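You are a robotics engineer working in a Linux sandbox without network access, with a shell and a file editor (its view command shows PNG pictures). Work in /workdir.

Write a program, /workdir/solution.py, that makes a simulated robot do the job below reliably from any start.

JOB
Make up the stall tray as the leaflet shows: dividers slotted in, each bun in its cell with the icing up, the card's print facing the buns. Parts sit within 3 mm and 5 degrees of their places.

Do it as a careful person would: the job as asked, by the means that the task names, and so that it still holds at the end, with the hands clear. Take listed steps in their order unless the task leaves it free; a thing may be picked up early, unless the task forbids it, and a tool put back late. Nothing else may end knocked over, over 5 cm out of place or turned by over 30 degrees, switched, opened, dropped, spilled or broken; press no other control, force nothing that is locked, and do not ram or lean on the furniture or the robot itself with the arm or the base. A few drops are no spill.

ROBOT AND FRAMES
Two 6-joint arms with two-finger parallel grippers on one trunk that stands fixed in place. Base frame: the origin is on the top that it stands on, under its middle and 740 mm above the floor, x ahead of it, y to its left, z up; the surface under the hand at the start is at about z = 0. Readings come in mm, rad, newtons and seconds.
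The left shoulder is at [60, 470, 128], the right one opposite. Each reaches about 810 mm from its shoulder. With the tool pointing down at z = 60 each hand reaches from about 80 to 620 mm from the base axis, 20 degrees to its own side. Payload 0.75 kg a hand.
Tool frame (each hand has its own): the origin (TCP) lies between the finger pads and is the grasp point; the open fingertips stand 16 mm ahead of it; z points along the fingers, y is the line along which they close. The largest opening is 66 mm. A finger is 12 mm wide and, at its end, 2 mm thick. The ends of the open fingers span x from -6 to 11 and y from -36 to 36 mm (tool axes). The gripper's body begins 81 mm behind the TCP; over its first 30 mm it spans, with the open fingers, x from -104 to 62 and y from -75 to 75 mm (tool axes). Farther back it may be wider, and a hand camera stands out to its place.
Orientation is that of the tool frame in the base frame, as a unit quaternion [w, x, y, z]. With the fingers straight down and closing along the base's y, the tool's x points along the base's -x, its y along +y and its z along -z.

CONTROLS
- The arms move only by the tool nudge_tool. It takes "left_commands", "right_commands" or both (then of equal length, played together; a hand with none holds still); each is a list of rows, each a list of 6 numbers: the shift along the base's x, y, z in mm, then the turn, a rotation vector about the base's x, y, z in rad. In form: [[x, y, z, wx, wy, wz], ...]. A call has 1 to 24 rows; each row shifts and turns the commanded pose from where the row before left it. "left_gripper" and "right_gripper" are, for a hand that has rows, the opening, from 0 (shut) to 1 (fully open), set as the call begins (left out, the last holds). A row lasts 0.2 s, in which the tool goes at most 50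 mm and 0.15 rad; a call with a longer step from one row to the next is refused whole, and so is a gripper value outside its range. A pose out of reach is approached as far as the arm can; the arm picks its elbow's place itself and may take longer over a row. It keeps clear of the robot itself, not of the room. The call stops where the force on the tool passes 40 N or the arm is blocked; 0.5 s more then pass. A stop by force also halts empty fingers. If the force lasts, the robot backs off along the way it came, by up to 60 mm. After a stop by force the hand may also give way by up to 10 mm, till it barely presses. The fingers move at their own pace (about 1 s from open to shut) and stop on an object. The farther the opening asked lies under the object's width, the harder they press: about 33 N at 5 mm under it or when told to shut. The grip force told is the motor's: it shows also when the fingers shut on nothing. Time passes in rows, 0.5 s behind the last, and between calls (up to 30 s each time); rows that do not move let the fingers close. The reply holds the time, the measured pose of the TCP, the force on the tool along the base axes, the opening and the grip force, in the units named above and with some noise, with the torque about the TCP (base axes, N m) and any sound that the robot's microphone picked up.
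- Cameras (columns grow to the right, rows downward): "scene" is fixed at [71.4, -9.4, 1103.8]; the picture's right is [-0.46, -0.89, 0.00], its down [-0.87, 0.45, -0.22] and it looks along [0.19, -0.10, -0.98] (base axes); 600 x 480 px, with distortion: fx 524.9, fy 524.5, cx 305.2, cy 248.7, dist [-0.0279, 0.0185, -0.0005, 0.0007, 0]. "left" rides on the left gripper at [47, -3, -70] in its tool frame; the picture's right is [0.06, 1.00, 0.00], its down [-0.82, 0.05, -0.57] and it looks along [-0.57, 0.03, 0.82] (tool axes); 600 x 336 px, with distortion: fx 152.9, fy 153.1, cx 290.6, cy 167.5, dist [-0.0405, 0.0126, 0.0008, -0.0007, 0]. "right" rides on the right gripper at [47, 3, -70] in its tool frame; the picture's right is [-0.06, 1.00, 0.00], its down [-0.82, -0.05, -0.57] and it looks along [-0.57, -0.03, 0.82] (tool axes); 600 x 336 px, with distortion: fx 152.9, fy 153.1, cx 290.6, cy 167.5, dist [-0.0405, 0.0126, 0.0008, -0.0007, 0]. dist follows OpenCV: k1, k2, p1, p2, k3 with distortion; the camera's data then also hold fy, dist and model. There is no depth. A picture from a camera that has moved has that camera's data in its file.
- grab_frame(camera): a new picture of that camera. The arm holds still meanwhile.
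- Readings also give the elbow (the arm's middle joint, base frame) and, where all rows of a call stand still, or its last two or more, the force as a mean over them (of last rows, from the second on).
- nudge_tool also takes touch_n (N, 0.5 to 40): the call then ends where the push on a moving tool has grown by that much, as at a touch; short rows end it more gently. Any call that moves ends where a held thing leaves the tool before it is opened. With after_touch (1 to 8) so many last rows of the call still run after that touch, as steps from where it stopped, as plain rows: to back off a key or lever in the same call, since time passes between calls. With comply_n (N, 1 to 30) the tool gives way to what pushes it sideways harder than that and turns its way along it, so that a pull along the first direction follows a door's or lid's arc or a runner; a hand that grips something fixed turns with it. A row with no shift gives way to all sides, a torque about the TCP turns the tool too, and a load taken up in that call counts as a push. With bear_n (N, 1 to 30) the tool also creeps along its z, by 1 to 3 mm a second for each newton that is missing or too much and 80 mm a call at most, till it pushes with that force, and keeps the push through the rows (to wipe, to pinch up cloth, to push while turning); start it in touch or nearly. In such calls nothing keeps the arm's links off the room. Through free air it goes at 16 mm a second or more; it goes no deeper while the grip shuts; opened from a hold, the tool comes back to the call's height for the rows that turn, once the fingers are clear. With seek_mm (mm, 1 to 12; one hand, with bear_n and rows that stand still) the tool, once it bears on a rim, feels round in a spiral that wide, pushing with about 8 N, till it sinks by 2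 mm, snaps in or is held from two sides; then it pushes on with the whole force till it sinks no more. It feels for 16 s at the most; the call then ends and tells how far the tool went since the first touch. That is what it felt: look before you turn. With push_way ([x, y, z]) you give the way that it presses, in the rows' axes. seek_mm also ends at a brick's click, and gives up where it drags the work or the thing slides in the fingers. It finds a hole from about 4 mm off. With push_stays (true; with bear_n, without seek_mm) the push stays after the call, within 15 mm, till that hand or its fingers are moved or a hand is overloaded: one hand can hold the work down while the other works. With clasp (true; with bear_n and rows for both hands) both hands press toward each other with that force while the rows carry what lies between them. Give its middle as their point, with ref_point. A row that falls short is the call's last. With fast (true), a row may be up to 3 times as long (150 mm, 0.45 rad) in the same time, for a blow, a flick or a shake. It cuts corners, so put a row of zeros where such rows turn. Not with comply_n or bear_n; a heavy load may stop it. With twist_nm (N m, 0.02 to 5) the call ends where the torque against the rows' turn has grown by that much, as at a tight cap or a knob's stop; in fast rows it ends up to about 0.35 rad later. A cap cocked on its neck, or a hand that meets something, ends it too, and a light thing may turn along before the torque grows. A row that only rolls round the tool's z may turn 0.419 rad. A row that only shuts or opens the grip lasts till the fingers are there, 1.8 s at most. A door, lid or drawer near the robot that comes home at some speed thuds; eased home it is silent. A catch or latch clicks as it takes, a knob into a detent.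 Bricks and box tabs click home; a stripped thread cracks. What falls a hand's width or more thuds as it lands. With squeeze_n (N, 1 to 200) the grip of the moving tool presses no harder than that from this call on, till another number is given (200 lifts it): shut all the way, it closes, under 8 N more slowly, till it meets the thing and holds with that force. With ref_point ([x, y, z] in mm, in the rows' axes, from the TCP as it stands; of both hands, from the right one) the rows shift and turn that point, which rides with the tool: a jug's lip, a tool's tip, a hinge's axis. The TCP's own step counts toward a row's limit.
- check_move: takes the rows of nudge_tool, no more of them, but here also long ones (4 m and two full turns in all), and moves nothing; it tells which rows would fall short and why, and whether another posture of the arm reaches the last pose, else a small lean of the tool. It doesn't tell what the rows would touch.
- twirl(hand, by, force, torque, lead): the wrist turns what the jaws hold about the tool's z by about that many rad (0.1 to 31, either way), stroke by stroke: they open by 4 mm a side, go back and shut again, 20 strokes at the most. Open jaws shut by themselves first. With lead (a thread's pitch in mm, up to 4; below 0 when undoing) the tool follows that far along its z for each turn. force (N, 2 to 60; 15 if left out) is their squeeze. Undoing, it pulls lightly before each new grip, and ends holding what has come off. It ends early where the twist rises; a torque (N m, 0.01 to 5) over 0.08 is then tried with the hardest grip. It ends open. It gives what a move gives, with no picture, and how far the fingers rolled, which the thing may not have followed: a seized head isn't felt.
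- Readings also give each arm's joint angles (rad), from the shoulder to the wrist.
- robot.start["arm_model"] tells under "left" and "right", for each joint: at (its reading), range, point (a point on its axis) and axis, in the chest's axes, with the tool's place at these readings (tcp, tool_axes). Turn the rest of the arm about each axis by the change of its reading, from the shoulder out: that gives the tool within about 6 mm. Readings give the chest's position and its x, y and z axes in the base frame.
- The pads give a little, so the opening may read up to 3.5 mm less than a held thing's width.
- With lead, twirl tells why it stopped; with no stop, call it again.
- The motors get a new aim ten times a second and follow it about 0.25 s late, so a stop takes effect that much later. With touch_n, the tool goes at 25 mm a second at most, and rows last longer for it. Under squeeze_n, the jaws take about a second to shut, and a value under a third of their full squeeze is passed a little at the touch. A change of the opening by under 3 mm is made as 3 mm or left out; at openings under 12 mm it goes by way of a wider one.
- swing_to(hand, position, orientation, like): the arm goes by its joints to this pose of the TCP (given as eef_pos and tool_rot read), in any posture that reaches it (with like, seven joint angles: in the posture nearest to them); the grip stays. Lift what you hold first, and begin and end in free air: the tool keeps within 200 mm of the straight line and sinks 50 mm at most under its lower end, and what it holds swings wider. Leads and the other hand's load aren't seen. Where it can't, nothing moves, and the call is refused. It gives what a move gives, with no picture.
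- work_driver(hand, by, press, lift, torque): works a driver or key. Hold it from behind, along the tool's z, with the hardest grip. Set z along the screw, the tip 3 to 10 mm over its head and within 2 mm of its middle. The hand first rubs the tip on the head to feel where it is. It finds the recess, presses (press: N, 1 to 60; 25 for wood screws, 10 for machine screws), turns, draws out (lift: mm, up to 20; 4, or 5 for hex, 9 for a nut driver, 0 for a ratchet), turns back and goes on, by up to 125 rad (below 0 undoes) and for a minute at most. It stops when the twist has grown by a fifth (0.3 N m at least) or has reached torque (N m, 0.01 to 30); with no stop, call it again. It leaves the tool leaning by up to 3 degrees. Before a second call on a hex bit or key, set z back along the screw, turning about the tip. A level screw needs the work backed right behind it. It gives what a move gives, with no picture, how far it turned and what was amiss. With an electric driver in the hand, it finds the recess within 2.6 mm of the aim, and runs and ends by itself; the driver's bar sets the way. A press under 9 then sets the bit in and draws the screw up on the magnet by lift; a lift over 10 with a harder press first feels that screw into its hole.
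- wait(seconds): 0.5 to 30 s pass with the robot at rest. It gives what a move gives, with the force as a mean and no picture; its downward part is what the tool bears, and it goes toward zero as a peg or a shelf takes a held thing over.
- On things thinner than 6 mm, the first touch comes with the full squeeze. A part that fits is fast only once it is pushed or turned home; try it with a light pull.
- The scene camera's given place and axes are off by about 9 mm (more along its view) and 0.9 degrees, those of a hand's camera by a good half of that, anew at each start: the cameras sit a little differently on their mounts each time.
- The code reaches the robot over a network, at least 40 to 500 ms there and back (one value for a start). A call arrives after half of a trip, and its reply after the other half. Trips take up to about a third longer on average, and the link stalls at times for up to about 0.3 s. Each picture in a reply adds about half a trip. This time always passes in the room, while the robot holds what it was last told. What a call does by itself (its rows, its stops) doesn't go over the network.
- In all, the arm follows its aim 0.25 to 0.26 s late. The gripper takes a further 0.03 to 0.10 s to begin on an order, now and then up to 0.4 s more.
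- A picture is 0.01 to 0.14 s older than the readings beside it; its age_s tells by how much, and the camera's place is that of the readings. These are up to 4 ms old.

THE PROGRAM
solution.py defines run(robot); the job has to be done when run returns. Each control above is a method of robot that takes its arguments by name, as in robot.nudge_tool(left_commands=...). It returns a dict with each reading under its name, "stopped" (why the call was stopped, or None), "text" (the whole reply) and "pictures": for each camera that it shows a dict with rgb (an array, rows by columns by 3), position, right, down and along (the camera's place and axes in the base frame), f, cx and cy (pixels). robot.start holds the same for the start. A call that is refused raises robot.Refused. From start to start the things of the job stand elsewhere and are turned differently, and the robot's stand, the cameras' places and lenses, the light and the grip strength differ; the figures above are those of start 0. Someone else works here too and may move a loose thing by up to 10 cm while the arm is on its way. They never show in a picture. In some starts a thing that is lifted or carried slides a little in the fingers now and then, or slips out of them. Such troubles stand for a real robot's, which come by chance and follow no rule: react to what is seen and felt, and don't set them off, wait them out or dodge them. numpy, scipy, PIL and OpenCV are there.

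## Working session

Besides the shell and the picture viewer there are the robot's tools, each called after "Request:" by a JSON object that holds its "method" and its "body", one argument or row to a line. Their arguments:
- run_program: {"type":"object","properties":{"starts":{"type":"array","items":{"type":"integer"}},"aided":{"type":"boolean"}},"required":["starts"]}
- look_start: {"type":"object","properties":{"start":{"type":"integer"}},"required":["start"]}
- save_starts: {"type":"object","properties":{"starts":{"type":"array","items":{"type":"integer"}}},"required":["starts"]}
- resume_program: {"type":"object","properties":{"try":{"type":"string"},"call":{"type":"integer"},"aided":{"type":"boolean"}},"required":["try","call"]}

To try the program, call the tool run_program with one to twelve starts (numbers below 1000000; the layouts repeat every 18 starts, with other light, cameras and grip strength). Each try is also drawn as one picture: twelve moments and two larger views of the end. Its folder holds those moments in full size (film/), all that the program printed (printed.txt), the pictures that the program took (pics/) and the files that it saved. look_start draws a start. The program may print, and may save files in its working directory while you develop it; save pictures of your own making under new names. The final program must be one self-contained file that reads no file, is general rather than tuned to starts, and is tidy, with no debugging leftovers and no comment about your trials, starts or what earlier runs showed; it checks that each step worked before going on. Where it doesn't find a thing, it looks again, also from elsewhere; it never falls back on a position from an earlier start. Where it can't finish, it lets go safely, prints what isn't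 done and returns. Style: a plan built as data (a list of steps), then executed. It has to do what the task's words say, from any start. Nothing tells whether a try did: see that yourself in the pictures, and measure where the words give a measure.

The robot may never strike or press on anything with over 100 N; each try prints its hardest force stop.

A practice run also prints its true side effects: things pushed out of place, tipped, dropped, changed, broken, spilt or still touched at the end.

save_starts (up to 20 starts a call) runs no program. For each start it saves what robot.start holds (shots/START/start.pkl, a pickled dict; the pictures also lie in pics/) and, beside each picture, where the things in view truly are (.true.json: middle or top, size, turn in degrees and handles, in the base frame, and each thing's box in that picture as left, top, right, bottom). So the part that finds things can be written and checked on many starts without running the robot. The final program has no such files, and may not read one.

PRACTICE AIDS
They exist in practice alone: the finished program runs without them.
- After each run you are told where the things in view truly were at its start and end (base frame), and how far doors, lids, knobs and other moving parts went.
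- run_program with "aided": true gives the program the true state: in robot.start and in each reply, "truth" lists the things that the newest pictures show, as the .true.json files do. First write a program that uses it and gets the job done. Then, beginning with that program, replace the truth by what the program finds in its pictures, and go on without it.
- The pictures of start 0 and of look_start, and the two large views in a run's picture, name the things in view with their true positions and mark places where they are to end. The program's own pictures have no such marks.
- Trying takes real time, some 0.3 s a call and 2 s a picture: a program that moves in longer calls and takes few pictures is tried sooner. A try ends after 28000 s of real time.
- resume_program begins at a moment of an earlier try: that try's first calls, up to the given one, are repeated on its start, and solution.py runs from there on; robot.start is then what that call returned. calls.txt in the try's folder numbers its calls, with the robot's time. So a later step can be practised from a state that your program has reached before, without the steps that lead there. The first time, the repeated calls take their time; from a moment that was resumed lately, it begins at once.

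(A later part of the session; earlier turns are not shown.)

```bash
cd /workdir && cat src/g_plates.py
```

```text
# ---------------------------------------------------------------- holding dividers and card

# How deep the fingertips go over the top edge, and where along the plate they may hold it, each with the least lean
# (degrees) at which the camera then sees enough of an end or a notch to set the plate in.
HOLDS = {LONG: (16, {-40: -30, 40: -30, -95: 90, 95: 90}), SHORT: (16, {-30: 10, -60: -30, 30: 90, 60: 90}),
         CARD: (22, {-14: -30, -29: 90, 14: 90, 29: 90})}
# A divider over a level frame on the ground: upright, and fallen to either side.
LIES = [np.eye(4), *(pose((0, side * 11, 2.5), rot(EX * side * np.pi / 2)) for side in (1, -1))]
# How far a plate slides (along, up) and turns in the fingers.
CARRIED, JOLTED, SLIPPED, SWUNG, KNOCKED = np.array([[2.5, 1.2, 0.7], [1.5, 2, 3], [2.5, 7, 4], [1.5, 3, 25],
                                                     [6, 5, 12]]) * [1, 1, DEG]
PINCH_DOUBT = spread(0.01, 0.5, 0.01, 0.5 * DEG, 0.01 * DEG, 0.6 * DEG)
STAND_DOUBT = spread(1.5, 1, 0.3, 0.3 * DEG, 0.1 * DEG, 0.6 * DEG)
GROUND_DOUBT = spread(5, 4, 1.2, 3 * DEG, 0.7 * DEG, 2.5 * DEG)
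AIR_DOUBT = spread(6, 7, 7, 1.5 * DEG, 1.5 * DEG, 2 * DEG)
SEAT_DOUBT = spread(1, 0.4, 3, 0.5 * DEG, 2 * DEG, 0.3 * DEG)


def span(shape, G):
    """The width of a shape between the fingers in a grip G, which is the pose of the tool in the shape's frame."""
    return np.ptp(shape.bounds[:, np.abs(G[:3, 1]).argmax()])


def wide(shape, G):
    """The opening at which the fingers come down over a plate."""
    return span(shape, G) + 19


def shut_on(arm, shape, G):
    return 0.3 * span(shape, G) < arm.opening < 1.1 * span(shape, G) + 2


def by_faces(G):
    return abs(G[1, 1]) > 0.7


def alike(one, other):
    """Whether two grips face the same way along a plate, so that the fingers can slide from one to the other."""
    return one[1, 1] * other[1, 1] > 0


def backed(G, height):
    """A grip drawn back from the plate, square to its length."""
    return moved(G, -height * unit(G[:3, 2] * [0, 1, 1]))


def face_grips(shape):
    """Grips over the top edge, each with what it costs to take the plate so and to set it in so."""
    depth, offsets = HOLDS[shape]
    for offset, way, lean in itertools.product(offsets, (1, -1), (0, 10, -10, 20, -20, 30, -30, 40)):
        G = tool_pose((way * offset, 0, shape.bounds[1, 2] - depth), np.arccos(way), lean * DEG) @ pose(-TIP)
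        off_middle, awkward = abs(offset) / shape.bounds[1, 0], (lean / (15 if shape is CARD else 20)) ** 2
        yield G, off_middle + abs(lean) / 30, off_middle + awkward if lean >= offsets[offset] else np.inf


def edge_grips(shape):
    """Grips on both long edges of a fallen divider, each with its cost."""
    for lie, offset, way, lean in itertools.product(LIES[1:], HOLDS[shape][1], (1, -1), (0, 15, -15, 30)):
        G = tool_pose((way * offset, 0, 0.8 + abs(lean) / 10), np.arccos(way), lean * DEG) @ pose(-TIP)
        yield inv(lie) @ G, abs(offset) / shape.bounds[1, 0] + abs(lean) / 20


class PlateFinder(Mover):
    """Sees dividers and the card: where they stand, in the fingers, and wherever they may have fallen."""

    def spot_plate(self, view, part, near, doubt):
        """How well the picture shows the plate close to the pose near (0 to 1), and its pose."""
        eye, others = self.belief.eye(view), self.others(view, [part])
        fit = Fit(view, part.shape, inv(eye) @ near, doubt, others, NEAR)
        if fit.score < 0.45 or doubt is AIR_DOUBT:
            fit = best_fit(view, part.shape, inv(eye) @ near, doubt, others)
        return fit.score * (fit.count > 25), eye @ fit.T

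    def rested(self, part, T, ceiling):
        """The level pose T, raised and pitched till the plate rests on what is under it, up to a ceiling."""
        middle, P = part.shape.bounds.mean(0), apply(T, part.shape.points)
        sunk, slopes = np.minimum(self.ground(P, [part]), ceiling) - P[:, 2], np.linspace(-0.4, 0.4, 161)
        lifts = (sunk - np.outer(slopes, part.shape.points[:, 0])).max(1)
        best = np.argmin(lifts + np.abs(slopes))
        return raised(moved(T @ pose(middle), np.r_[0, 0, 0, np.cross(T[:3, 0], EZ) * slopes[best]]),
                      lifts[best]) @ pose(-middle)

    def spot_fallen(self, view, part, spot, yaw):
        """Tries each way in which a divider may lie with its middle seen at the spot; gives the best score and pose."""
        eye, others, tried, fits = self.belief.eye(view), self.others(view, [part]), [], []
        ray = spot - eye[:3, 3]
        for lie, ceiling in itertools.product(LIES, (FLOOR, 50)):
            middle = spot
            for _ in range(3):
                T = self.rested(part, flat(*middle[:2], 0, yaw) @ lie, ceiling)
                middle = eye[:3, 3] + ray * (apply(T, part.shape.bounds.mean(0))[2] - eye[2, 3]) / ray[2]
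            if not any(np.allclose(T, other, atol=0.03) for other in tried):
                tried.append(T)
                doubt = adjoint(inv(lie)) @ GROUND_DOUBT @ adjoint(inv(lie)).T
                fits += [Fit(view, part.shape, inv(eye) @ T, doubt, others, stages) for stages in (NEAR, WIDE)]
        fit = max(fits, key=lambda fit: fit.score * min(fit.count, 70))
        return fit.score * (fit.count > 50), eye @ fit.T

    def find_dropped_plate(self, view, part):
        """Looks for a lost plate where it was taken from, and for a divider also all over the picture."""
        (carrier, at), eye = part.home, self.belief.eye(view)
        score, T = self.spot_plate(view, part, self.frame(carrier) @ at, STAND_DOUBT)
        options = [(score * (np.linalg.norm(gap(T, eye)[:2]) < 260), T, carrier)]
        if part.shape is not CARD:
            for shape, T in [(LEAFLET, T) for T in self.leaflets] + self.bodies(self.arms)[len(self.found):]:
                view.hide(apply(inv(eye) @ T, box_points(shape.bounds.T, 30)), 1)
            spots = TopView(view, eye, 15).strips(part.shape)
            self.mask(view)
            options += [(*self.spot_fallen(view, part, raised(T, 15)[:3, 3], yaw_of(T)), "table") for T in spots]
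        score, T, on = max(options, key=lambda option: option[0] + 0.03 * (option[2] != "table"))
        if score > 0.55:
            part.on, part.at = on, inv(self.frame(on)) @ T

    def find_plate(self, view, part, doubt):
        """Brings the pose of a plate that is to be grasped up to date, and gives it."""
        carrier, before = self.see(view, part.on) if part.on in self.found else self.frame(part.on), self.where(part)
        if part.on == "table" and part.shape is not CARD:
            score, T = self.spot_fallen(view, part, apply(before, part.shape.bounds.mean(0)), yaw_of(before))
        else:
            score, T = self.spot_plate(view, part, carrier @ part.at, doubt)
        if score > 0.4:
            part.at = inv(carrier) @ T
        elif part.on not in self.arms:
            self.lose(part)
        if score <= 0.4 or np.linalg.norm(gap(T, before) / [40, 40, 40, 0.4, 0.4, 0.4]) > 1:
            raise Trouble(f"the {part.name} is not where it was")
        return T

    def track(self, view, part, doubt):
        """Brings the pose of a plate in the fingers up to date: as pinched, near its last pose, or rarely far off."""
        def square(at):
            return Fit(view, part.shape, inv(arm.mount) @ at, PINCH_DOUBT, None, NEAR[1:]).T

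        arm, pad = self.arms[part.on], apply(inv(part.gripped_at), PAD) * [1, 0, 1]
        rim = (self.frame(part.on) @ part.gripped_at)[2] - [0, 0, 0, RIM]
        guesses = [(0, [part.slack, *CARRIED[1:]], 0), (part.slid, doubt, 0), (part.slid, SLIPPED, 3), (part.slid, SWUNG, 3),
                   (part.slid, KNOCKED, 6)]
        along, up, turn = move = Strip(view, part.shape, square(part.gripped_at), rim).slide(pad, guesses)
        loose = up < -7 or abs(turn) > 9 * DEG if doubt is JOLTED else up < -4.5 or abs(turn) > 4.5 * DEG
        if loose or not shut_on(arm, part.shape, inv(part.at)):
            raise Trouble(f"the {part.name} has slipped in the fingers")
        part.at = arm.mount @ square(part.gripped_at @ pose(pad + (along, 0, up), rot(EY * turn)) @ pose(-pad))
        if np.linalg.norm((move - part.slid) / [2.5, 3, 1.5 * DEG]) > 1:
            part.slid = move


class PlateHandler(PlateFinder):
    """Takes plates up, changes the grip on them and passes them from hand to hand."""

    def pinch(self, arm, part, T):
        """Shuts the fingers on the plate, which is at T and comes square between them."""
        arm.set_opening(0, squeeze_n=200)
        at, middle = inv(self.frame(arm.side)) @ T, part.shape.bounds.mean(0)
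        if not shut_on(arm, part.shape, inv(at)):
            arm.set_opening(wide(part.shape, inv(at)))
            raise Trouble(f"the fingers did not shut on the {part.name}")
        across = at[:3, np.abs(at[1, :3]).argmax()]
        at = pose(TIP, rot(np.cross(across, EY * np.sign(across[1])))) @ pose(-TIP) @ at
        if part.on in self.found:
            part.home = part.on, part.at
        part.on, part.slid = arm.side, np.zeros(3)
        part.at = part.gripped_at = moved(at, -EY * apply(at, middle)[1])

    def look_aslant(self, arm, T, across, opening):
        """A picture from beside the tool pose T, on that side of a plate where the hand has more room."""
        def cost(T):
            q, other = self.belief.joints(arm, T), self.other(arm)
            crowded = self.apart(arm, [q], opening, other, other.q, other.opening)[0] < MARGIN
            return min(self.strain(arm, T, opening, above=0), 9) + 9 * crowded

        options = [(cost(moved(T, way * 45 * across)) + 4 * (way == 0), way) for way in (1, -1, 0)]
        self.travel(arm, moved(T, min(options)[1] * 45 * across), opening)
        return self.look(arm.side)

    def grasp_plate(self, arm, part, G):
        """Brings the open fingers down over the plate by sight and shuts them; on its edges, down to the ground."""
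        depth, opening, T = HOLDS[part.shape][0], wide(part.shape, G), self.where(part)
        if part.on in self.arms:
            back = moved(backed(G, depth + 45), 15 * np.sign(G[0, 3]) * EX)
            T = self.find_plate(self.look_aslant(arm, T @ back, T[:3, 1], opening), part, AIR_DOUBT)
        self.travel(arm, T @ backed(G, depth + 45), opening)
        for height, speed in ((depth + 10, STEADY), (0 if by_faces(G) else -2.5, GENTLE)):
            T = self.find_plate(self.look(arm.side), part, STAND_DOUBT)
            self.glide(arm, T @ backed(G, height), speed)
        self.pinch(arm, part, T)

    def take_plate(self, arm, part, G):
        self.park(self.other(arm))
        self.grasp_plate(arm, part, G)
        self.rise(arm, 35, GENTLE)

    def standing_place(self, arm, part, grips):
        """A pose for the plate on the bare table, near the hand, where that reaches the grips."""
        def reached(T):
            return all(within(self.belief.joints(arm, raised(T @ G, z)), 0.1) for G in grips for z in (0, 140))

        lie = min(LIES, key=lambda lie: (lie @ grips[0])[2, 2])
        places = [flat(x, y, 0, yaw * DEG) for x in range(110, 540, 35) for y in range(-455, 456, 35)
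                  for yaw in range(0, 360, 20)]
        reach, here = part.shape.bounds[1, 0] + 10, self.frame(arm.side)
        P = np.vstack([apply(T, np.linspace((-reach, 0, 15), (reach, 0, 15), 11)) for T in places])
        rooms = np.minimum(self.clearance(P, list(self.arms), floor=False), self.leeway(P)).reshape(len(places), -1)
        options = [(np.linalg.norm(gap(T @ lie @ grips[0], here) * [1, 1, 0, 0, 0, 40]) / 200 - min(room, 50) / 15,
                    T @ lie) for T, room in zip(places, rooms.min(1)) if room > 15]
        options = (option for option in sorted(options, key=first) if reached(option[1]))
        options = [(cost + sum(self.strain(arm, T @ G, wide(part.shape, G), [part]) for G in grips), T)
                   for cost, T in itertools.islice(options, 60)]
        cost, T = min(options, key=first, default=(np.inf, None))
        if cost == np.inf:
            raise Trouble(f"there is no room on the table for the {part.name}")
        return T

    def stand_up(self, arm, part, T):
        """Lets the plate down onto the table at T, between loose fingers.

        It comes down on an arc about its far corner and settles by itself, however it has slid or swung."""
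        G = inv(part.gripped_at)
        tool = raised(T @ G, HOLDS[part.shape][0] - 8 if by_faces(G) else 3)
        spoke = apply(tool, PAD) - apply(T, -np.sign(G[0, 3]) * part.shape.bounds[1] * EX)
        hinge, low = unit(np.cross(spoke, EZ)), np.arcsin(unit(spoke)[2])
        turns = np.linspace(min(np.pi / 2 - low, 0.85), 0, 8)
        arc = [moved(tool, rot(hinge * turn) @ spoke - spoke) for turn in turns]
        self.carry(arm, arc[0])
        self.glide(arm, arc[0])
        arm.follow(paced(arm, np.array([arm.q, *(self.belief.joints(arm, step) for step in arc[1:])]), 1.5 * GENTLE))
        arm.set_opening(span(part.shape, G) + 5)
        here = self.frame(arm.side) @ part.gripped_at
        part.on, part.at = "table", raised(here, T[2, 3] - here[2, 3])

    def regrip(self, arm, part, G):
        """Changes to the grip G on the table."""
        self.park(self.other(arm))
        self.stand_up(arm, part, self.standing_place(arm, part, [inv(part.gripped_at), G]))
        self.glide(arm, part.at @ G, GENTLE)
        self.pinch(arm, part, part.at)
        self.rise(arm, 35, GENTLE)

    def meeting(self, part, giver, given, taken):
        """A pose of the plate, low over the table, at which both hands have room and reach their grips with ease."""
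        taker, options, opening = self.other(giver), [], wide(part.shape, taken)
        hand = np.vstack([HOUSING, *(finger_points(width) for width in (0, 22, 40))])
        if spatial.cKDTree(apply(given, hand)).query(apply(taken, hand), distance_upper_bound=24)[0].min() < 24:
            return None
        _, side, up = -unit(given[:3, 2] * [0, 1, 1]) - unit(taken[:3, 2] * [0, 1, 1])
        for x, y, z, yaw in itertools.product((180, 250, 320), (-70, 0, 70), (60, 110), range(0, 360, 30)):
            T = flat(x, y, z, yaw * DEG) @ pose(R=rot(EX * np.arctan2(side, up)))
            a, b = self.belief.joints(giver, T @ given), self.belief.joints(taker, T @ taken)
            if within(a, 0.15) and within(b, 0.15):
                options.append((abs(a[3]) + abs(b[3]) - min(a[2], b[2], 1.2) + z / 100, T, a, b))
        for _, T, a, b in sorted(options, key=first)[:25]:
            if (self.room(giver, [a], wide(part.shape, given), [apply(inv(given), part.hull)], [part])[0] > MARGIN
                    and self.room(taker, [b], opening, (), [part])[0] > MARGIN
                    and self.apart(giver, [a], span(part.shape, given), taker, b, opening)[0] > 8):
                return T
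        return None

    def passing(self, part, giver, given, then=None):
        """The other hand's grip, facing as the grip then does, and the plate's pose for a hand-over; or None."""
        for taken, _, _ in sorted(face_grips(part.shape), key=lambda grip: grip[1]):
            meeting = self.meeting(part, giver, given, taken) if then is None or alike(taken, then) else None
            if meeting is not None:
                return taken, meeting
        return None

    def hand_over(self, part, G, meeting):
        giver, given = self.arms[part.on], inv(part.at)
        taker = self.other(giver)
        self.park(taker)
        self.carry(giver, meeting @ given)
        self.glide(giver, meeting @ given)
        if by_faces(given):
            self.track(self.look(giver.side), part, CARRIED)
        self.grasp_plate(taker, part, G)
        giver.set_opening(wide(part.shape, given))
        self.glide(giver, self.frame(giver.side) @ pose(-40 * EZ))

    def set_upright(self, part):
        """Takes a fallen divider by its edges and passes it to the other hand, which takes it by its faces."""
        if part.on in self.arms:
            takes = [(0, self.arms[part.on], inv(part.at))]
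        else:
            takes = [(cost + self.strain(arm, self.where(part) @ G, wide(part.shape, G), [part]), arm, G)
                     for arm in self.arms.values() for G, cost in edge_grips(part.shape)]
        for cost, giver, G in sorted(takes, key=first):
            passing = self.passing(part, giver, G) if cost < np.inf else None
            if passing:
                if part.on not in self.arms:
                    self.take_plate(giver, part, G)
                return self.hand_over(part, *passing)
        raise Trouble(f"no grip takes up the fallen {part.name}")


# ---------------------------------------------------------------- slotting them in
# A stance is a plate's pose against its seat: its shift toward the end nearer the fingers, how far that end and the
# other are aside, and their heights. The near end goes into its slot first, slides to the slot's end, the far end
# follows, and then both sink. Each stage is a list of stances, with the rows to take to each and how it sways there.

DEPTH = RIM - FLOOR
POISED = np.array([-2.2, 0, 0, DEPTH + 4, DEPTH + 18])
STAGES = (
    [((-2.2, 0, 0, DEPTH - 7, DEPTH + 8), 16, (0, 1, 0, 0, 0))],
    [((1.8, 0, 0, DEPTH - 7, DEPTH + 4), 7, (0, 0, 0, 0, 0)),
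     ((1.8, 0, 0, DEPTH - 9, DEPTH - 6), 16, (0, 0, 1.3, 0, 0))],
    [((0.3, 0, 0, 6, 6), 10, (1, 0, 0, 0, 0)), ((0, 0, 0, -3, -3), 10, (0.7, 0.4, 0.4, 0, 0))],
)
SEAT_OPENING = 14.0


def tool_for(shape, G, stance):
    """The pose of the tool, in a seat's frame, that gives a plate held in the grip G a stance."""
    along, near_y, far_y, near_z, far_z = stance
    way, length = np.sign(G[0, 3]), 2 * shape.bounds[1, 0]
    return twist([way * along, (near_y + far_y) / 2, (near_z + far_z) / 2,
                  0, way * (far_z - near_z) / length, way * (near_y - far_y) / length]) @ G


class PlateSetter(PlateHandler):
    """Slots dividers and the card into the tray."""

    def plan_plate(self, part, seats):
        """The hand and grip to take the plate, those to set it in, the seat, and a hand-over if one is needed."""
        here, grips, takes, sets = self.where(part), list(face_grips(part.shape)), [], []
        for arm, (G, taking, setting) in itertools.product(self.arms.values(), grips):
            if part.on not in self.arms:
                takes.append((taking + self.strain(arm, here @ G, wide(part.shape, G), [part]), arm, G))
            elif part.on == arm.side and alike(G, part.at):
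                takes.append((taking, arm, G))
            for seat in seats if setting < np.inf else ():
                goal = self.frame("tray") @ seat
                if within(self.belief.joints(arm, goal @ tool_for(part.shape, G, POISED))):
                    sets.append((setting + self.strain(arm, goal @ G, SEAT_OPENING, [part]), arm, G, seat))
        plans, tried = [], set()
        for (taking, giver, given), (setting, setter, last, seat) in itertools.product(takes, sets):
            detour = 6 if giver is not setter else 0 if given is last else 3 if alike(given, last) else np.inf
            if taking + detour + setting < np.inf:
                plans.append((taking + detour + setting, giver, given, setter, last, seat))
        for _, giver, given, setter, last, seat in sorted(plans, key=first):
            key = (giver.side, id(given), alike(given, last))
            passing = None if giver is setter or key in tried else self.passing(part, giver, given, last)
            if giver is setter or passing:
                return giver, given, setter, last, seat, passing
            tried.add(key)
        raise Trouble(f"no grip takes the {part.name} to its place")

    def stance(self, part, goal):
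        way = int(np.sign(inv(part.at)[0, 3]))
        ends = np.outer([way, -way], part.shape.bounds[1] * EX)
        near, far = apply(inv(goal) @ self.where(part), ends) - ends
        return np.array([way * (near[0] + far[0]) / 2, near[1], far[1], near[2], far[2]])

    def sway(self, arm, part, goal, stage, size):
        """Leads the plate through a stage, swaying by that size so that it finds its slots."""
        stances = [self.stance(part, goal)]
        for stance, rows, sway in stage:
            t = np.arange(1, rows + 1)
            swing = size * np.sin(0.9 * t) * np.minimum((rows - t) / 3, 1)
            stances += list(stances[-1] + np.outer(np.minimum(1.3 * t / rows, 1), stance - stances[-1])
                            + np.outer(swing, sway))
        poses = [goal @ tool_for(part.shape, inv(part.at), stance) for stance in stances[1:]]
        arm.follow(np.array([self.belief.joints(arm, T) for T in poses]))
        self.belief.loosen("tray", 2, 0.5 * DEG)

    def lower(self, arm, part, seat):
        """Works the plate into its slots, choosing each stage by what the hand's camera shows."""
        tries = np.zeros(len(STAGES))
        for _ in range(13):
            view = self.look(arm.side)
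            self.track(view, part, JOLTED if tries.any() else CARRIED)
            goal = self.see(view, "tray") @ seat
            along, aside, _, near, far = self.stance(part, goal)
            if tries[2] and max(near, far) < 5.5:
                return
            stage = 0 if near > DEPTH - 3.5 or abs(aside) > 2.5 or along < -5 else 1 if far > DEPTH - 3 else 2
            if tries[stage] == 3:
                break
            if stage == 0:
                poised = goal @ tool_for(part.shape, inv(part.at), POISED)
                if near > DEPTH + 9:
                    self.glide(arm, *((raised(poised, 20), STEADY) if near > DEPTH + 40 else (poised, GENTLE)))
                    continue
                end = apply(part.at, np.sign(inv(part.at)[0, 3]) * part.shape.bounds[1] * EX)
                self.settle(arm, poised, end, (0.9, 3))
            tries[stage] += 1
            self.sway(arm, part, goal, STAGES[stage], 0.2 + 0.7 * tries[stage])
        raise Trouble(f"the {part.name} does not go into its slots")

    def check_plate(self, arm, part, seat):
        """Looks from beside the plate whether it sits in its seat."""
        across = (self.frame("tray") @ seat)[:3, 1]
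        view = self.look_aslant(arm, raised(self.frame(arm.side), 25), across, wide(part.shape, np.eye(4)))
        self.lose(part)
        tray = self.see(view, "tray")
        score, T = self.spot_plate(view, part, tray @ seat, SEAT_DOUBT)
        if score < 0.42:
            raise Trouble(f"the {part.name} is not seen in the tray")
        part.on, part.at = "tray", inv(tray) @ T
        ends = np.outer(part.shape.bounds[:, 0], EX)
        if np.any(np.abs(apply(inv(seat) @ part.at, ends) - ends) > (3, 2.5, 5)):
            raise Trouble(f"the {part.name} does not sit in its slots")
        part.at = seat

    def slot_in(self, part, place):
        """The whole step for a divider or the card."""
        if not (by_faces(part.at) if part.on in self.arms else self.where(part)[2, 2] > 0.75):
            self.set_upright(part)
        seats = [place] if part.shape is CARD else [place, place @ flat(0, 0, 0, np.pi)]
        giver, given, arm, last, seat, passing = self.plan_plate(part, seats)
        sure = part.on == "stand" or part.on in self.arms
        (self.regrip if part.on in self.arms else self.take_plate)(giver, part, given)
        if passing:
            self.hand_over(part, *passing)
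        if passing or last is not given or not sure:
            self.regrip(arm, part, last)
        self.carry(arm, self.frame("tray") @ seat @ inv(part.at))
        self.lower(arm, part, seat)
        arm.set_opening(SEAT_OPENING)
        part.on, part.at = part.home = "tray", seat
        self.rise(arm, HOLDS[part.shape][0] + 22)
        self.check_plate(arm, part, seat)
```

```bash
cd /workdir && cat src/h_buns.py src/i_job.py; cat t61.py t62.py; cat lib.py; cat build.sh devlog.py dev_diag.py
```

```text
# ---------------------------------------------------------------- buns

BUN_SQUEEZE, BUN_OPENING = 4.0, 64.0
BUN_HOLD = np.array([3.0, 0.0, 7.0])
BUN_GRIPS = [(2 * abs(lean), tool_pose((0, 0, 0), 0, lean) @ pose(-BUN_HOLD))
             for lean in np.array([0, 10, 20, 30, 40, -10, -20]) * DEG]
HOVER = 58.0


class BunHandler(PlateSetter):
    """Takes the buns from the table to their cells."""

    def best_turn(self, arm, G, spot, part):
        """The least strain of a grip on a bun whose middle is at the spot, and the bun's turn that goes with it."""
        turns = [flat(*spot, yaw_of(self.frame("tray")) + turn) for turn in np.arange(0, 360, 15) * DEG]
        return min(((self.strain(arm, T @ G, BUN_OPENING - 2, [part], HOVER), T) for T in turns), key=first)

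    def best_carry(self, arm, part, start, goal):
        """The cost, the hand, the grip and the bun's poses at both ends, to carry it between two spots."""
        best = (np.inf, arm, None, None, None)
        for cost, G in BUN_GRIPS:
            if cost + 1 < best[0]:
                setting, there = self.best_turn(arm, G, goal, part)
                taking, here = self.best_turn(arm, G, start, part) if setting < np.inf else (0, None)
                best = min(best, (cost + taking + setting, arm, G, here, there), key=first)
        return best

    def free_spots(self, part, near):
        """Spots on the bare table with room for the bun, those first that lie best for all the points near."""
        spots = np.array(list(itertools.product(range(110, 480, 15), range(-400, 401, 15), [Dome.HALF_HEIGHT])))
        room = np.minimum(self.clearance(spots, [part, *self.arms], floor=False), self.leeway(spots))
        far = np.linalg.norm(spots[:, None] - near, axis=-1).max(1)
        order, chosen = np.argsort(far - 3 * np.minimum(room, 70)), []
        for spot in spots[order[room[order] > 42]]:
            if len(chosen) < 8 and all(np.linalg.norm(spot - other) > 50 for other in chosen):
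                chosen.append(spot)
        return chosen

    def grip_spot(self, part):
        """Where the fingers go round a bun: at its middle, or at the middle of the cell that it lies in."""
        middle = self.where(part)[:3, 3]
        cells = apply(self.frame("tray"), [cell(column, row)[:3, 3] for column in range(4) for row in (BACK, FRONT)])
        return next((spot for spot in cells if part.on == "tray" and np.linalg.norm(spot - middle) < 9), middle)

    def plan_bun(self, part, goal):
        """The next carry: to the cell, or else to a spot from which the other hand gets it there. Tells which."""
        start = self.grip_spot(part)
        options = [(*self.best_carry(arm, part, start, goal), True) for arm in self.arms.values()]
        for spot in self.free_spots(part, [arm.shoulder for arm in self.arms.values()]):
            if min(map(first, options)) < 7:
                break
            for arm in self.arms.values():
                cost, *carry = self.best_carry(arm, part, start, spot)
                if cost < np.inf:
                    options.append((cost + 2 + self.best_carry(self.other(arm), part, spot, goal)[0], *carry, False))
        cost, *plan = min(options, key=first)
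        if cost == np.inf:
            raise Trouble(f"no grip takes the {part.name} to its cell")
        return plan

    def spot_bun(self, view, part, near, doubt):
        """The pose of a bun that is close to the pose near, or None where the picture does not show it there.

        Buns differ in size, so the outline tells the distance only roughly."""
        eye, doubt = self.belief.eye(view), spread(*doubt)
        shape = part.shape.squeezed(self.arms[part.on].opening) if part.on in self.arms else part.shape
        others = self.others(view, [part]) if part.on == "table" else None
        fit = best_fit(view, shape, inv(eye) @ near, spread(2, 2, 1, 0.001, 0.001, 0.001), others, good=0.55)
        if fit.score < 0.4 or fit.count < 25 or not shape.iced(view, fit.T):
            return None
        miss, ray = untwist(inv(near) @ eye @ fit.T)[:3], inv(fit.T)[:3, 3]
        return near @ pose(doubt @ np.linalg.solve(doubt + 0.1 * np.eye(3) + np.outer(ray, ray) * 0.02 ** 2, miss))

    def track_bun(self, view, part):
        """Brings the pose of a bun in the fingers up to date; it may have slid down between them."""
        before = self.where(part)
        T = self.spot_bun(view, part, before, (1.5, 0.5, 1))
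        if T is None or np.linalg.norm(gap(T, before)[:3]) > 2.5:
            T = self.spot_bun(view, part, raised(before, -8 * (T is None)), (3, 0.5, 6))
        if T is None or not shut_on(self.arms[part.on], part.shape, inv(part.at)):
            raise Trouble(f"the {part.name} is not seen in the fingers")
        part.at = inv(self.frame(part.on)) @ T

    def find_bun(self, view, part, turn):
        """Brings the place of a bun on the table or in the tray up to date, and gives its pose with that turn."""
        carrier = self.see(view, "tray") if part.on == "tray" else np.eye(4)
        near, perched = pose(apply(carrier, part.at[:3, 3]), turn), part.at[2, 3] > FLOOR + Dome.HALF_HEIGHT + 2
        T = self.spot_bun(view, part, near, (4, 4, 4 if perched else 0.3 if part.on == "tray" else 1))
        if T is None:
            self.lose(part)
            raise Trouble(f"the {part.name} is not where it was")
        part.at = inv(carrier) @ T
        return T

    def find_dropped_bun(self, view, part):
        """Looks for a lost bun on the tray and the stand, near where it was last known: in a cell, or perched."""
        base, options = part.shape.skin[part.shape.skin[:, 2] < -17], []
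        for height in (25, 35, 45):
            for spot in TopView(view, self.belief.eye(view), height + 9).buns(part.shape):
                under = self.ground(apply(spot, base), [part])
                rests = abs(Dome.HALF_HEIGHT + (under.max() + under.mean()) / 2 - height) < 5.5
                if rests and np.linalg.norm(gap(spot, part.at)[:2]) < 120:
                    T = self.spot_bun(view, part, raised(spot, height), (4, 4, 4))
                    options += [] if T is None else [(abs(T[2, 3] - height), raised(T, height - T[2, 3]))]
        if options:
            T = min(options, key=first)[1]
            part.on = "tray" if TRAY.distance(apply(inv(self.frame("tray")), [T[:3, 3]]))[0] < 30 else "table"
            part.at = inv(self.frame(part.on)) @ T

    def take_bun(self, arm, part, G, aim):
        self.park(self.other(arm))
        self.travel(arm, raised(aim @ G, HOVER), FULL_OPENING if part.on == "table" else BUN_OPENING)
        for height in (32, 0):
            view, before = self.look(arm.side), aim
            if height:
                self.find_buns(view)
            T = self.find_bun(view, part, aim[:3, :3])
            aim = moved(T, self.grip_spot(part) - self.where(part)[:3, 3])
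            room = self.room(arm, [self.belief.joints(arm, aim @ G)], BUN_OPENING - 4, (), [part])[0]
            if np.linalg.norm(gap(aim, before)[:2]) > 25 or room < -3:
                raise Trouble(f"the {part.name} or its neighbour has been moved")
            self.glide(arm, raised(aim @ G, height), STEADY if height else GENTLE)
        arm.set_opening(0, squeeze_n=BUN_SQUEEZE)
        if not shut_on(arm, part.shape, G):
            arm.set_opening(BUN_OPENING)
            raise Trouble(f"the fingers did not shut on the {part.name}")
        at = inv(self.frame(arm.side)) @ T
        part.on, part.at = arm.side, moved(at, -EY * at[1, 3])
        self.rise(arm, 45)
        self.track_bun(self.look(arm.side), part)

    def release_bun(self, arm, part, carrier, at):
        arm.set_opening(BUN_OPENING)
        part.on, part.at = carrier, at
        self.rise(arm, 38, GENTLE)

    def set_down(self, arm, part, T):
        """Sets the bun on the table at T; where it does not show in the fingers, it is let go a little higher."""
        self.travel(arm, raised(T, 45) @ inv(part.at))
        try:
            self.track_bun(self.look(arm.side), part)
        except Trouble:
            part.at = inv(self.frame(arm.side)) @ raised(self.where(part), -8)
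        self.glide(arm, T @ inv(part.at), GENTLE)
        self.release_bun(arm, part, "table", T)

    def put_aside(self, arm, part):
        """Sets the bun that the hand holds on a free spot of the table."""
        options = [self.best_turn(arm, inv(part.at), spot, part)
                   for spot in self.free_spots(part, [self.where(part)[:3, 3], arm.shoulder])]
        strain, T = min(options, key=first, default=(np.inf, None))
        if strain == np.inf:
            raise Trouble(f"there is no room on the table for the {part.name}")
        self.set_down(arm, part, T)

    def set_in_cell(self, arm, part, place):
        """Lowers the bun into the middle of its cell by sight and lets go."""
        self.travel(arm, raised(self.frame("tray") @ place, HOVER) @ inv(part.at))
        for height, slack in ((12, (3, 4)), (1.5, (0.8, 1.5)), (1.5, (0.8, 1.5))):
            view = self.look(arm.side)
            self.track_bun(view, part)
            self.settle(arm, raised(self.see(view, "tray") @ place, height) @ inv(part.at), part.at[:3, 3], slack)
        self.release_bun(arm, part, "tray", place)
        self.find_bun(self.look(arm.side), part, self.where(part)[:3, :3])

    def fill(self, part, place):
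        """The whole step for a bun. It is set in anew while it is off the middle of its cell."""
        if part.on in self.arms:
            self.put_aside(self.arms[part.on], part)
        for slack in (1.6, 1.8, 1.8, 2.1, 2.4, 2.7):
            arm, G, here, there, direct = self.plan_bun(part, (self.frame("tray") @ place)[:3, 3])
            turn = rot(EZ * (yaw_of(there) - yaw_of(self.frame("tray"))))
            self.take_bun(arm, part, G, here)
            if not direct:
                self.set_down(arm, part, there)
                continue
            self.set_in_cell(arm, part, pose(place[:3, 3], turn))
            if np.linalg.norm(gap(part.at, place)[:2]) < slack:
                return
        raise Trouble(f"the {part.name} does not get to the middle of its cell")


# ---------------------------------------------------------------- the job

# The leaflet's steps in their order: what to do, with which part, and that part's place in the tray's frame.
PLAN = [
    ("slot_in", "long divider", flat(0, 0, FLOOR)),
    ("slot_in", "short divider", flat(-PITCH, 0, FLOOR, np.pi / 2)),
    ("slot_in", "short divider", flat(0, 0, FLOOR, np.pi / 2)),
    ("slot_in", "short divider", flat(PITCH, 0, FLOOR, np.pi / 2)),
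    ("slot_in", "card", flat(0, 83.5, FLOOR)),
    ("fill", "strawberry bun", cell(0, BACK)),
    ("fill", "vanilla bun", cell(1, BACK)),
    ("fill", "pandan bun", cell(2, BACK)),
    ("fill", "chocolate bun", cell(3, BACK)),
    ("fill", "pandan bun", cell(0, FRONT)),
    ("fill", "chocolate bun", cell(1, FRONT)),
    ("fill", "strawberry bun", cell(2, FRONT)),
    ("fill", "vanilla bun", cell(3, FRONT)),
]
ATTEMPTS = 7


class Worker(BunHandler):
    """Works through the plan, and takes stock and tries again where a step did not work."""

    def __init__(self, robot):
        super().__init__(robot)
        self.chosen, self.done = {}, set()

    def choose(self, number):
        """The part for a step: the one it has begun with, else the nearest of its kind that is not spoken for."""
        def distance(part):
            return np.inf if part.on == "lost" else np.linalg.norm(gap(self.where(part), goal)[:2])

        name, goal = PLAN[number][1], self.frame("tray") @ PLAN[number][2]
        if number not in self.chosen:
            free = [part for part in self.parts if part.name == name and part not in self.chosen.values()]
            self.chosen[number] = min(free, key=distance)
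        return self.chosen[number]

    def get_clear(self):
        """Notes what the hands no longer hold, draws the empty ones back and raises them all out of the work."""
        for part in self.parts:
            if part.on in self.arms and not shut_on(self.arms[part.on], part.shape, inv(part.at)):
                self.lose(part)
        for arm in sorted(self.arms.values(), key=lambda arm: len(self.on(arm.side))):
            back = self.frame(arm.side) @ pose(-35 * EZ)
            if not self.on(arm.side) and not self.parked(arm) and within(self.belief.joints(arm, back)):
                self.glide(arm, back, GENTLE)
            self.glide(arm, self.aloft(arm, self.frame(arm.side)), GENTLE)
            self.park(arm)

    def survey(self, near):
        """Pictures of the table from more and more places, those first that are closest to the spot near."""
        yield self.look("scene")
        for arm in sorted(self.arms.values(), key=lambda arm: np.linalg.norm(arm.shoulder[:2] - near)):
            spots = [near, *np.multiply(LOOKOUTS, (1, np.sign(arm.shoulder[1])))] if not self.on(arm.side) else []
            for spot in sorted(spots, key=lambda spot: np.linalg.norm(spot - near)):
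                yield self.overlook(arm, *spot)
            self.park(arm)

    def take_stock(self, part):
        """Looks the table over till the tray and the part, or what that stands on, are seen."""
        self.get_clear()
        seen = {"table", *self.arms}
        for view in self.survey((self.frame("tray") if part.at is None else self.where(part))[:2, 3]):
            seen |= self.find_fixtures(view)
            self.find_buns(view)
            if part.on == "lost" and part.at is not None and view.camera != "scene":
                (self.find_dropped_bun if isinstance(part.shape, Dome) else self.find_dropped_plate)(view, part)
            self.chart(view)
            if {"tray", part.on} <= seen:
                return
        raise Trouble(f"the {part.name if 'tray' in seen else 'tray'} is not found")

    def carry_out(self, number):
        (action, _, place), part = PLAN[number], self.choose(number)
        for attempt in range(ATTEMPTS):
            try:
                if attempt or part.on == "lost":
                    self.take_stock(part)
                getattr(self, action)(part, place)
                return self.done.add(number)
            except (Trouble, self.robot.Refused) as trouble:
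                print(f"step {number + 1}: {trouble}")
        raise Trouble(f"step {number + 1} did not work")

    def review(self):
        """Looks into the filled tray, and closer where a bun is in doubt; one that is off its place is set anew."""
        def in_place(view, part, place):
            goal = self.see(view, "tray") @ place
            T = self.spot_bun(view, part, goal, (4, 4, 0.3))
            return T is not None and np.linalg.norm(gap(T, goal)[:2]) < 3.5

        def look_at(T, height):
            arm = min(self.arms.values(), key=lambda arm: np.linalg.norm(arm.shoulder - T[:3, 3]))
            self.park(self.other(arm))
            return self.overlook(arm, *T[:2, 3], height)

        whole = look_at(self.frame("tray"), 170)
< truncated lines 284-310 >
...r.review()
    except (Trouble, robot.Refused) as trouble:
        print("stopped:", trouble)
    try:
        worker.finish()
    except (Trouble, robot.Refused) as trouble:
        print("stopped:", trouble)
    left = [f"{name} (step {number + 1})" for number, (_, name, _) in enumerate(PLAN) if number not in worker.done]
    print("not done: " + ", ".join(left) if left else "the tray is made up")
from t40 import *
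def ev(C,verbose=True,shift=0,most=9):
    E=[]; al=[]
    for i,q in enumerate(C):
        part,me=holder(q); o=[]
        if handed(q): continue
        part.at=part.gripped_at=q['at0']@pose(shift*EX); part.slack=8 if shift or q.get('wide') else 2.5
        for p in [p for p in q["pics"] if p["caller"] not in("take_plate","lift_plate")][:most]:
            me.frame=lambda name:p['H']
            try: PlateFinder.track(me,p['v'],part,JOLTED if p['jolt'] else CARRIED)
            except Trouble:
                tb=np.degrees(np.arccos(min(q['at0'][:3,2]@p['up'],1))); al.append('%s/%d(%.0f/%s)'%(q['run'][1:].replace('_start',':'),p['n'],tb,p['tilt'])); break
            tilt=np.degrees(np.arccos(min(part.at[:3,2]@p['up'],1))); dt=tilt-p['tilt'] if p['tilt'] is not None else 0
            e=np.zeros(3) if p['true'] is None else apply(inv(part.at),p['true'])-part.shape.bounds.mean(0)
            if p['true'] is not None: E.append((q['k']==1,e[0],e[2],dt))
            if max(abs(e[0]),abs(e[2]))>2.7 or abs(dt)>3: o.append('%d%s(%.0f,%.0f,%.0f/%s)'%(p['n'],'J'*p['jolt'],e[0],e[2],tilt,p['tilt']))
        if o and verbose: print(q['run'][1:].replace('_start',':'),'LCSSS'[q['k']],part.on[0],*o)
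    E=np.array(E)
    for k in (0,1): print('card' if k else 'div',(E[:,0]==k).sum(),np.percentile(np.abs(E[E[:,0]==k,1:]),[75,95],0).ravel(),end=' ')
    print('\nalarms',*al)
def swing(C,angles=(-25,-12,12,25)):
    for a in angles:
        hit={0:[],1:[],2:[]}
        for q in C:
            if handed(q): continue
            for p in [p for p in q["pics"] if p["caller"]=='lower'][1:2]:
                part,me=holder(q); way=np.sign(inv(q['at0'])[0,3]); pad=apply(inv(q['at0']),PAD)*[1,0,1]; me.frame=lambda name:p['H']; part.slack=2.5
                part.at=part.gripped_at=q['at0']@pose(pad,rot(EY*way*a*DEG))@pose(-pad)
                try: PlateFinder.track(me,p['v'],part,CARRIED); hit[min(q['k'],2)].append(0)
                except Trouble: hit[min(q['k'],2)].append(1)
        print(a,*['%d/%d'%(sum(h),len(h)) for k,h in hit.items()],end=' | ')
    print()
def allsets(fs=('pl2.pkl','pl3.pkl','pl4.pkl')):
    C=sets(*fs)
    for q in C: q['wide']=q['pics'][0]['cam']=='right'
    return C
if __name__=='__main__':
    C=allsets(); t=time.time()
    if 'e' in sys.argv[1]: ev(C,'v' in sys.argv[1])
    if 's' in sys.argv[1]: swing(C)
    if 'w' in sys.argv[1]: ev(C,'v' in sys.argv[1],10,2); ev(C,'v' in sys.argv[1],-10,2)
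    print('%.0fs'%(time.time()-t))
from t61 import *
C=allsets(); ims=[]
for a in sys.argv[1:]:
    run,n=a.split('/'); q,p=next((q,p) for q in C for p in q['pics'] if q['run']=='0'+run.replace(':','_start') and p['n']==int(n))
    part,me=holder(q); v=p['v']; arm=me.arms[part.on]; T=Fit(v,part.shape,inv(arm.mount)@q['at0'],PINCH_DOUBT,None,NEAR[1:]).T
    s=Strip(v,part.shape,T,(p['H']@q['at0'])[2]-[0,0,0,RIM]); pad=apply(inv(q['at0']),PAD)*[1,0,1]
    m=s.slide(pad,[(0,[8 if q['wide'] else 2.5,*CARRIED[1:]],0),(0,SLIPPED,3),(0,SWUNG,3),(0,KNOCKED,6)]); m0=s.slide(pad,[(0,CARRIED,0)])
    ways=np.c_[np.sin(s.RAYS),0*s.RAYS,-np.cos(s.RAYS)]; d=part.shape.cast(s.eye,ways)[0]; hit=np.isfinite(d); P=s.eye+ways*np.interp(s.RAYS,s.RAYS[hit],d[hit])[:,None]
    im=np.clip(v.colours(v.project(apply(T,P+np.linspace(-12,12,60)[:,None,None]*EY)))[...,::-1]*1.5,0,255).astype(np.uint8)
    g=np.zeros((70,1700,3),np.uint8); o=np.diff(s.area,prepend=0)*20
    for i in range(1700):
        g[int(35-o[i]*10),i]=255
        for k,c in enumerate(((0,255,0),(0,0,255),(255,128,0))):
            if s.marks[k,i]>3: g[70-int(min(s.marks[k,i],140)/2):,i]=c
    for mv,c,y in ((m0,(255,255,0),0),(m,(0,255,255),50)):
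        Q=apply(pose(pad+(mv[0],0,mv[1]),rot(EY*mv[2]))@pose(-pad),s.corners)-s.eye
        for r,op in zip((np.arctan2(Q[:,0],-Q[:,2])-s.RAYS[0])/s.STEP,s.open): cv2.line(im,(int(r),y),(int(r),y+10),c,2 if op else 1)
    cv2.putText(g,'%s %s %.1f | %s %.1f'%(a,m*[1,1,57],s.merit(m[None],pad,1.7)[0],m0*[1,1,57],s.merit(m0[None],pad,1.7)[0]),(0,12),0,.45,(0,255,255)); ims.append(np.vstack([im,g]))
cv2.imwrite('v/a.png',np.vstack(ims))
import os; os.environ["OMP_NUM_THREADS"]=os.environ["OPENBLAS_NUM_THREADS"]="1"
import glob,pickle,json,time,sys
for f in sorted(glob.glob('/workdir/src/*.py')): exec(compile(open(f).read(),f,'exec'))
from mont import mont
np.set_printoptions(precision=2,suppress=True,linewidth=190)
def start(i): return pickle.load(open(f'/workdir/shots/{i}/start.pkl','rb'))
def truth(i): return json.load(open(f'/workdir/shots/{i}/pics/000_scene.true.json'))['things']
class Dummy:
    def __init__(s,st): s.start=st
def draw(view,fits,s=2,gain=1.3,mask=True):
    im=np.clip(view.image[...,::-1]*gain,0,255)
    if mask: im[view.free==0]=im[view.free==0]*.7+[50,0,0]
    im=cv2.resize(im.astype(np.uint8),None,fx=s,fy=s,interpolation=cv2.INTER_CUBIC)
    for f in fits:
        if len(f.points)==0: continue
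        uv=(view.project(apply(f.T,f.points))+.5)*s-.5
        for p,w in zip(uv,f.found): cv2.circle(im,(int(p[0]*8),int(p[1]*8)),6,(0,int(255*w),int(255*(1-w))),-1,cv2.LINE_AA,3)
    return im
def load(run):
    d=sorted(glob.glob(f'/workdir/runs/{run}'))[-1]; f=open(d+'/log.pkl','rb'); L=[]
    while True:
        try: m,k,r=pickle.load(f)
        except (EOFError,pickle.UnpicklingError): return L
        for p in r['pictures'].values(): p['rgb']=cv2.imdecode(np.frombuffer(p['rgb'],np.uint8),1)
        L.append((m,k,r))
class Replay:
    def __init__(s,L): s.L=L; s.start=L[0][2]; s.i=0; s.Refused=type('Refused',(Exception,),{})
    def __getattr__(s,m):
        def call(**k):
            s.i+=1
            if s.i>=len(s.L): raise SystemExit('log ended')
            if s.L[s.i][0]!=m: raise SystemExit(f'diverged at {s.i}: {m} vs {s.L[s.i][0]}')
            return s.L[s.i][2]
        return call
def views(L,b):
    """steps through a log, keeping the bench's arms up"""
    for n,(m,k,r) in enumerate(L):
        if 'time' in r:
            for a in b.arms.values(): a.read(r)
        if m=='grab_frame':
            b.robot=type('R',(),{'grab_frame':staticmethod(lambda camera:r)}); yield n,b.look(k['camera'])
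def restore(L,S,n,cls=None):
    """a worker in the state it had at picture n, and that picture"""
    b=(cls or Worker)(Dummy(L[0][2])); s=S[n]; b.belief.x,b.belief.P,b.found,b.leaflets=s['x'].copy(),s['P'].copy(),set(s['found']),list(s['leaflets'])
    for k,a in b.arms.items(): a.q,a.opening,a.mount=s['arms'][k]
    for p,(_,on,at,doubt) in zip(b.parts,s['parts']): p.on,p.at,p.gripped_at=on,at,doubt
    for p,(home,slid) in zip(b.parts,s.get('more',())): p.home,p.slid=home,slid
    if 'charted' in s:
        b.charted=np.unpackbits(s['charted'])[:b.charted.size].reshape(b.charted.shape)>0
        b.to_clutter=ndimage.distance_transform_edt(~ndimage.binary_opening(~b.charted,np.ones((5,5))))*TopView.STEP
    v=View(s['cam'],L[n][2]['pictures'][s['cam']]); b.mask(v); return b,v
def snaps(run):
    if os.path.exists(f'/workdir/runs/{run}/snap.pkl'): return pickle.load(open(f'/workdir/runs/{run}/snap.pkl','rb'))
    f=open(f'/workdir/runs/{run}/snaps.pkl','rb'); S={}
    while True:
        try: n,s=pickle.load(f); S[n]=s
        except (EOFError,pickle.UnpicklingError): return S
cv2.setNumThreads(1)
def bunset(f):
    C=pickle.load(open(f,'rb'))
    for c in C:
        v=View(c['cam'],dict(c['pic'],rgb=cv2.imdecode(c['pic']['rgb'],1))); v.free=np.unpackbits(c['free']).reshape(v.free.shape); c['v']=v
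        c['others']=[(globals()[s],T) for s,T in c['others']]
    return C
#!/bin/bash
# ./build.sh            -> final solution.py
# ./build.sh dev FILE.. -> solution.py with dev logging and FILEs appended
cd /workdir
cat src/*.py > solution.py
if [ "$1" = dev ]; then shift; cat "$@" devlog.py >> solution.py; fi
python3 -m py_compile solution.py && wc -l solution.py


# ======== dev logging
import pickle as _pickle, time as _time, traceback as _tb
np.set_printoptions(precision=2, suppress=True, linewidth=190)
class _Rec:
    def __init__(s, robot):
        s.r = robot; s.start = robot.start; s.Refused = robot.Refused; s.log = []; s.n = 0; s.t = 0; s.last = robot.start
        s.f = open('log.pkl', 'wb'); s.put('start', {}, robot.start)
    def put(s, m, k, r):
        r = dict(r); r['pictures'] = {c: dict(p, rgb=cv2.imencode('.png', p['rgb'])[1].tobytes()) for c, p in r.get('pictures', {}).items()}
        _pickle.dump((m, k, r), s.f); s.f.flush()
    def __getattr__(s, m):
        def call(**k):
            r = getattr(s.r, m)(**k); s.n += 1; s.t = r.get('time', s.t); s.put(m, k, r)
            if 'time' in r: s.last = r
            if 'truth' in r: s.truth = r['truth']
            if r.get('stopped') or 'sound' in r.get('text', '') or 'heard' in r.get('text', ''):
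                print('  !! call', s.n, r.get('stopped'), [l for l in r['text'].split('\n') if not l.startswith(('left_', 'right_', 'chest', 'time'))])
            return r
        return call
_run = run
REC = None
def run(robot):
    global REC
    REC = _Rec(robot); t = _time.time()
    try: _run(REC)
    finally: print('calls', REC.n, 'robot time', REC.t, 'real', round(_time.time() - t), 'cpu', round(_time.process_time()))


# ======== dev diagnostics (truth is only printed, never used)
def _things():
    t=getattr(REC,'truth',None)
    if isinstance(t,dict): t=t.get('things',t)
    return t or []
def _true_tray():
    for t in _things():
        if 'tray' in t['name']: return flat(*t['centre'][:2],0,t['yaw']*DEG)@flat(0,-8)
def _true_rel(name,near):
    Tt=_true_tray()
    c=[(apply(inv(Tt),t['centre']),t) for t in _things() if name in t['name'] and 'stand' not in t['name']] if Tt is not None else []
    return min(c,key=lambda c:np.linalg.norm(c[0]-near)) if c else (None,None)
def _mid(part): return part.shape.bounds.mean(0)
def _wrap(cls,name,after):
    f=getattr(cls,name)
    def g(self,*a,**k):
        r=f(self,*a,**k); after(self,r,*a,**k); return r
    setattr(cls,name,g)
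def _seen(self,tray,view,name):
    for part in self.on(view.camera) if name=='tray' else ():
        T=inv(tray)@self.where(part); p=apply(T,_mid(part)); q,t=_true_rel(part.name,p)
        print('     %d seen %s'%(REC.n,p),'tilt %.1f'%np.degrees(np.arccos(min(T[2,2],1))),'' if q is None else 'true-seen %s tilt %s'%((q-p).round(1),t.get('tilt')),getattr(part,'_d',np.zeros(0)).round(1))
_wrap(Bench,'see',_seen)
_sw=PlateSetter.sway
def _sway(s,arm,part,goal,stage,size):
    a=s.stance(part,goal); _sw(s,arm,part,goal,stage,size); print('    ',REC.n,'stage',STAGES.index(stage),a.round(1),'->',s.stance(part,goal).round(1))
PlateSetter.sway=_sway
_wrap(PlateFinder,'track',lambda s,r,view,part,doubt:setattr(part,'_d',untwist(inv(part.gripped_at)@part.at)[[0,2,4]]*[1,1,57]))
_wrap(Strip,'slide',lambda s,r,pad,g:print('    ',REC.n,'slide',r*[1,1,57]))
_wrap(Mover,'settle',lambda s,r,arm,T,p,slack:print('    ',REC.n,'settle',(apply(s.frame(arm.side),p)-apply(T,p)).round(1)) if slack[0]<1 else 0)
import sys as _sys, pickle as _pk
_SNAP=open('snaps.pkl','wb')
def _snap(s,v,camera):
    _pk.dump((REC.n,dict(x=s.belief.x,P=s.belief.P,found=s.found,leaflets=s.leaflets,arms={k:(a.q,a.opening,a.mount) for k,a in s.arms.items()},
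        parts=[(p.name,p.on,p.at,p.gripped_at) for p in s.parts],more=[(p.home,p.slid) for p in s.parts],charted=np.packbits(s.charted),cam=camera,caller=_sys._getframe(2).f_code.co_name,truth=_things())),_SNAP); _SNAP.flush()
_wrap(Bench,'look',_snap)
def _spot(s,T,view,part,near,doubt):
    if T is None: print('    ',REC.n,'spot',part.name,None); return
    if part.on in s.arms:
        if doubt[2]>1: print('    ',REC.n,'bun slid',gap(T,near)[:3])
        return
    print('    ',REC.n,'spot',part.name,part.on,gap(T,near)[:3])
_wrap(BunHandler,'spot_bun',_spot)
_wrap(PlateFinder,'spot_plate',lambda s,r,view,part,near,doubt:print('    ',REC.n,'spot',part.name,part.on,'%.2f'%r[0],untwist(inv(near)@r[1])*[1,1,1,57,57,57]))
_wrap(PlateFinder,'spot_fallen',lambda s,r,view,part,spot,yaw:print('    ',REC.n,'fallen',part.name,part.on,'%.2f'%r[0],apply(r[1],_mid(part)),'yaw %.0f up %.2f'%(yaw_of(r[1])/DEG,r[1][2,2]),
    [(t['centre'],t['yaw'],t['tilt']) for t in _things() if t['name']==part.name and np.linalg.norm(t['centre']-apply(r[1],_mid(part)))<25]))
def _chk(s,r,arm,part,place):
    q,t=_true_rel(part.name,place[:3,3]); print('    ',REC.n,'check',gap(part.at,place)[:3],'true',None if q is None else q-place[:3,3])
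_wrap(BunHandler,'set_in_cell',_chk)
_wrap(BunHandler,'take_bun',lambda s,r,arm,part,G,T:print('    ',REC.n,'took',arm.side,'open',arm.opening,'at',part.at[:3,3],'F',REC.last[arm.side+'_gripper_force']))
_wrap(PlateHandler,'take_plate',lambda s,r,arm,part,G:print('    ',REC.n,'took',arm.side,'open',arm.opening,'slip',untwist(G@part.at)*[1,1,1,57,57,57]))
_wrap(Worker,'choose',lambda s,r,n:print('== step',n+1,r.name,r.on,'t',REC.t,'call',REC.n))
_wrap(Worker,'take_stock',lambda s,r,part:print('  ==',REC.n,'stock',part.name,part.on,s.where(part)[:3,3]))
_wrap(Mover,'get_bearings',lambda s,r:print('  lost after survey',[p.name for p in s.on('lost')],'leaflets',len(s.leaflets),'card yaw',round(yaw_of(s.parts[1].at),1)))
def _judge(s,r):
    if not _things(): return
    REC.grab_frame(camera='scene'); o=[]; ok=True
    for _,name,place in PLAN:
        m=apply(place,(LONG if 'long' in name else SHORT if 'short' in name else CARD).bounds.mean(0)) if 'bun' not in name else place[:3,3]
        q,t=_true_rel(name,m)
        if q is None: o.append(name[:2]+'?'); continue
        e=np.linalg.norm(q-m); ok&=e<3 and t.get('tilt',0)<5; o.append('%s%.1f'%(name[:2],e)+('/%s'%t['tilt'] if t.get('tilt') else ''))
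    print('JUDGE',ok,*o)
_wrap(Worker,'finish',_judge)
import builtins as _b
_LOG=open('diag.txt','w')
def print(*a,**k):
    _b.print(*a,**k,file=_LOG,flush=True)
    if not str(a[0]).startswith(('  ','==')): _b.print(*a,**k)
_P=print
def print(*a,**k):
    if str(a[0]).startswith(('step','stopped')): a=(*a,'@',REC.n)
    _P(*a,**k)
def _desc(G): return '%s%+d/%+d'%('+' if G[0,0]<0 else '-',apply(G,TIP)[0],round(np.degrees(np.arcsin(G[2,0]))*-1))
_wrap(PlateSetter,'plan_plate',lambda s,r,part,seats:print('    ',REC.n,'plan',r[0].side,_desc(r[1]),r[5] and _desc(r[5][0]),r[2].side,_desc(r[3])))
_wrap(PlateHandler,'regrip',lambda s,r,arm,part,G:print('    ',REC.n,'regrip',arm.side,'at',s.where(part)[:2,3],'open',arm.opening,'slip',untwist(G@part.at)*[1,1,1,57,57,57]))
_wrap(PlateHandler,'stand_up',lambda s,r,arm,part,T:print('    ',REC.n,'stood',gap(part.at,T)*[1,1,1,57,57,57],'tip z',apply(s.frame(arm.side),TIP)[2]))
```

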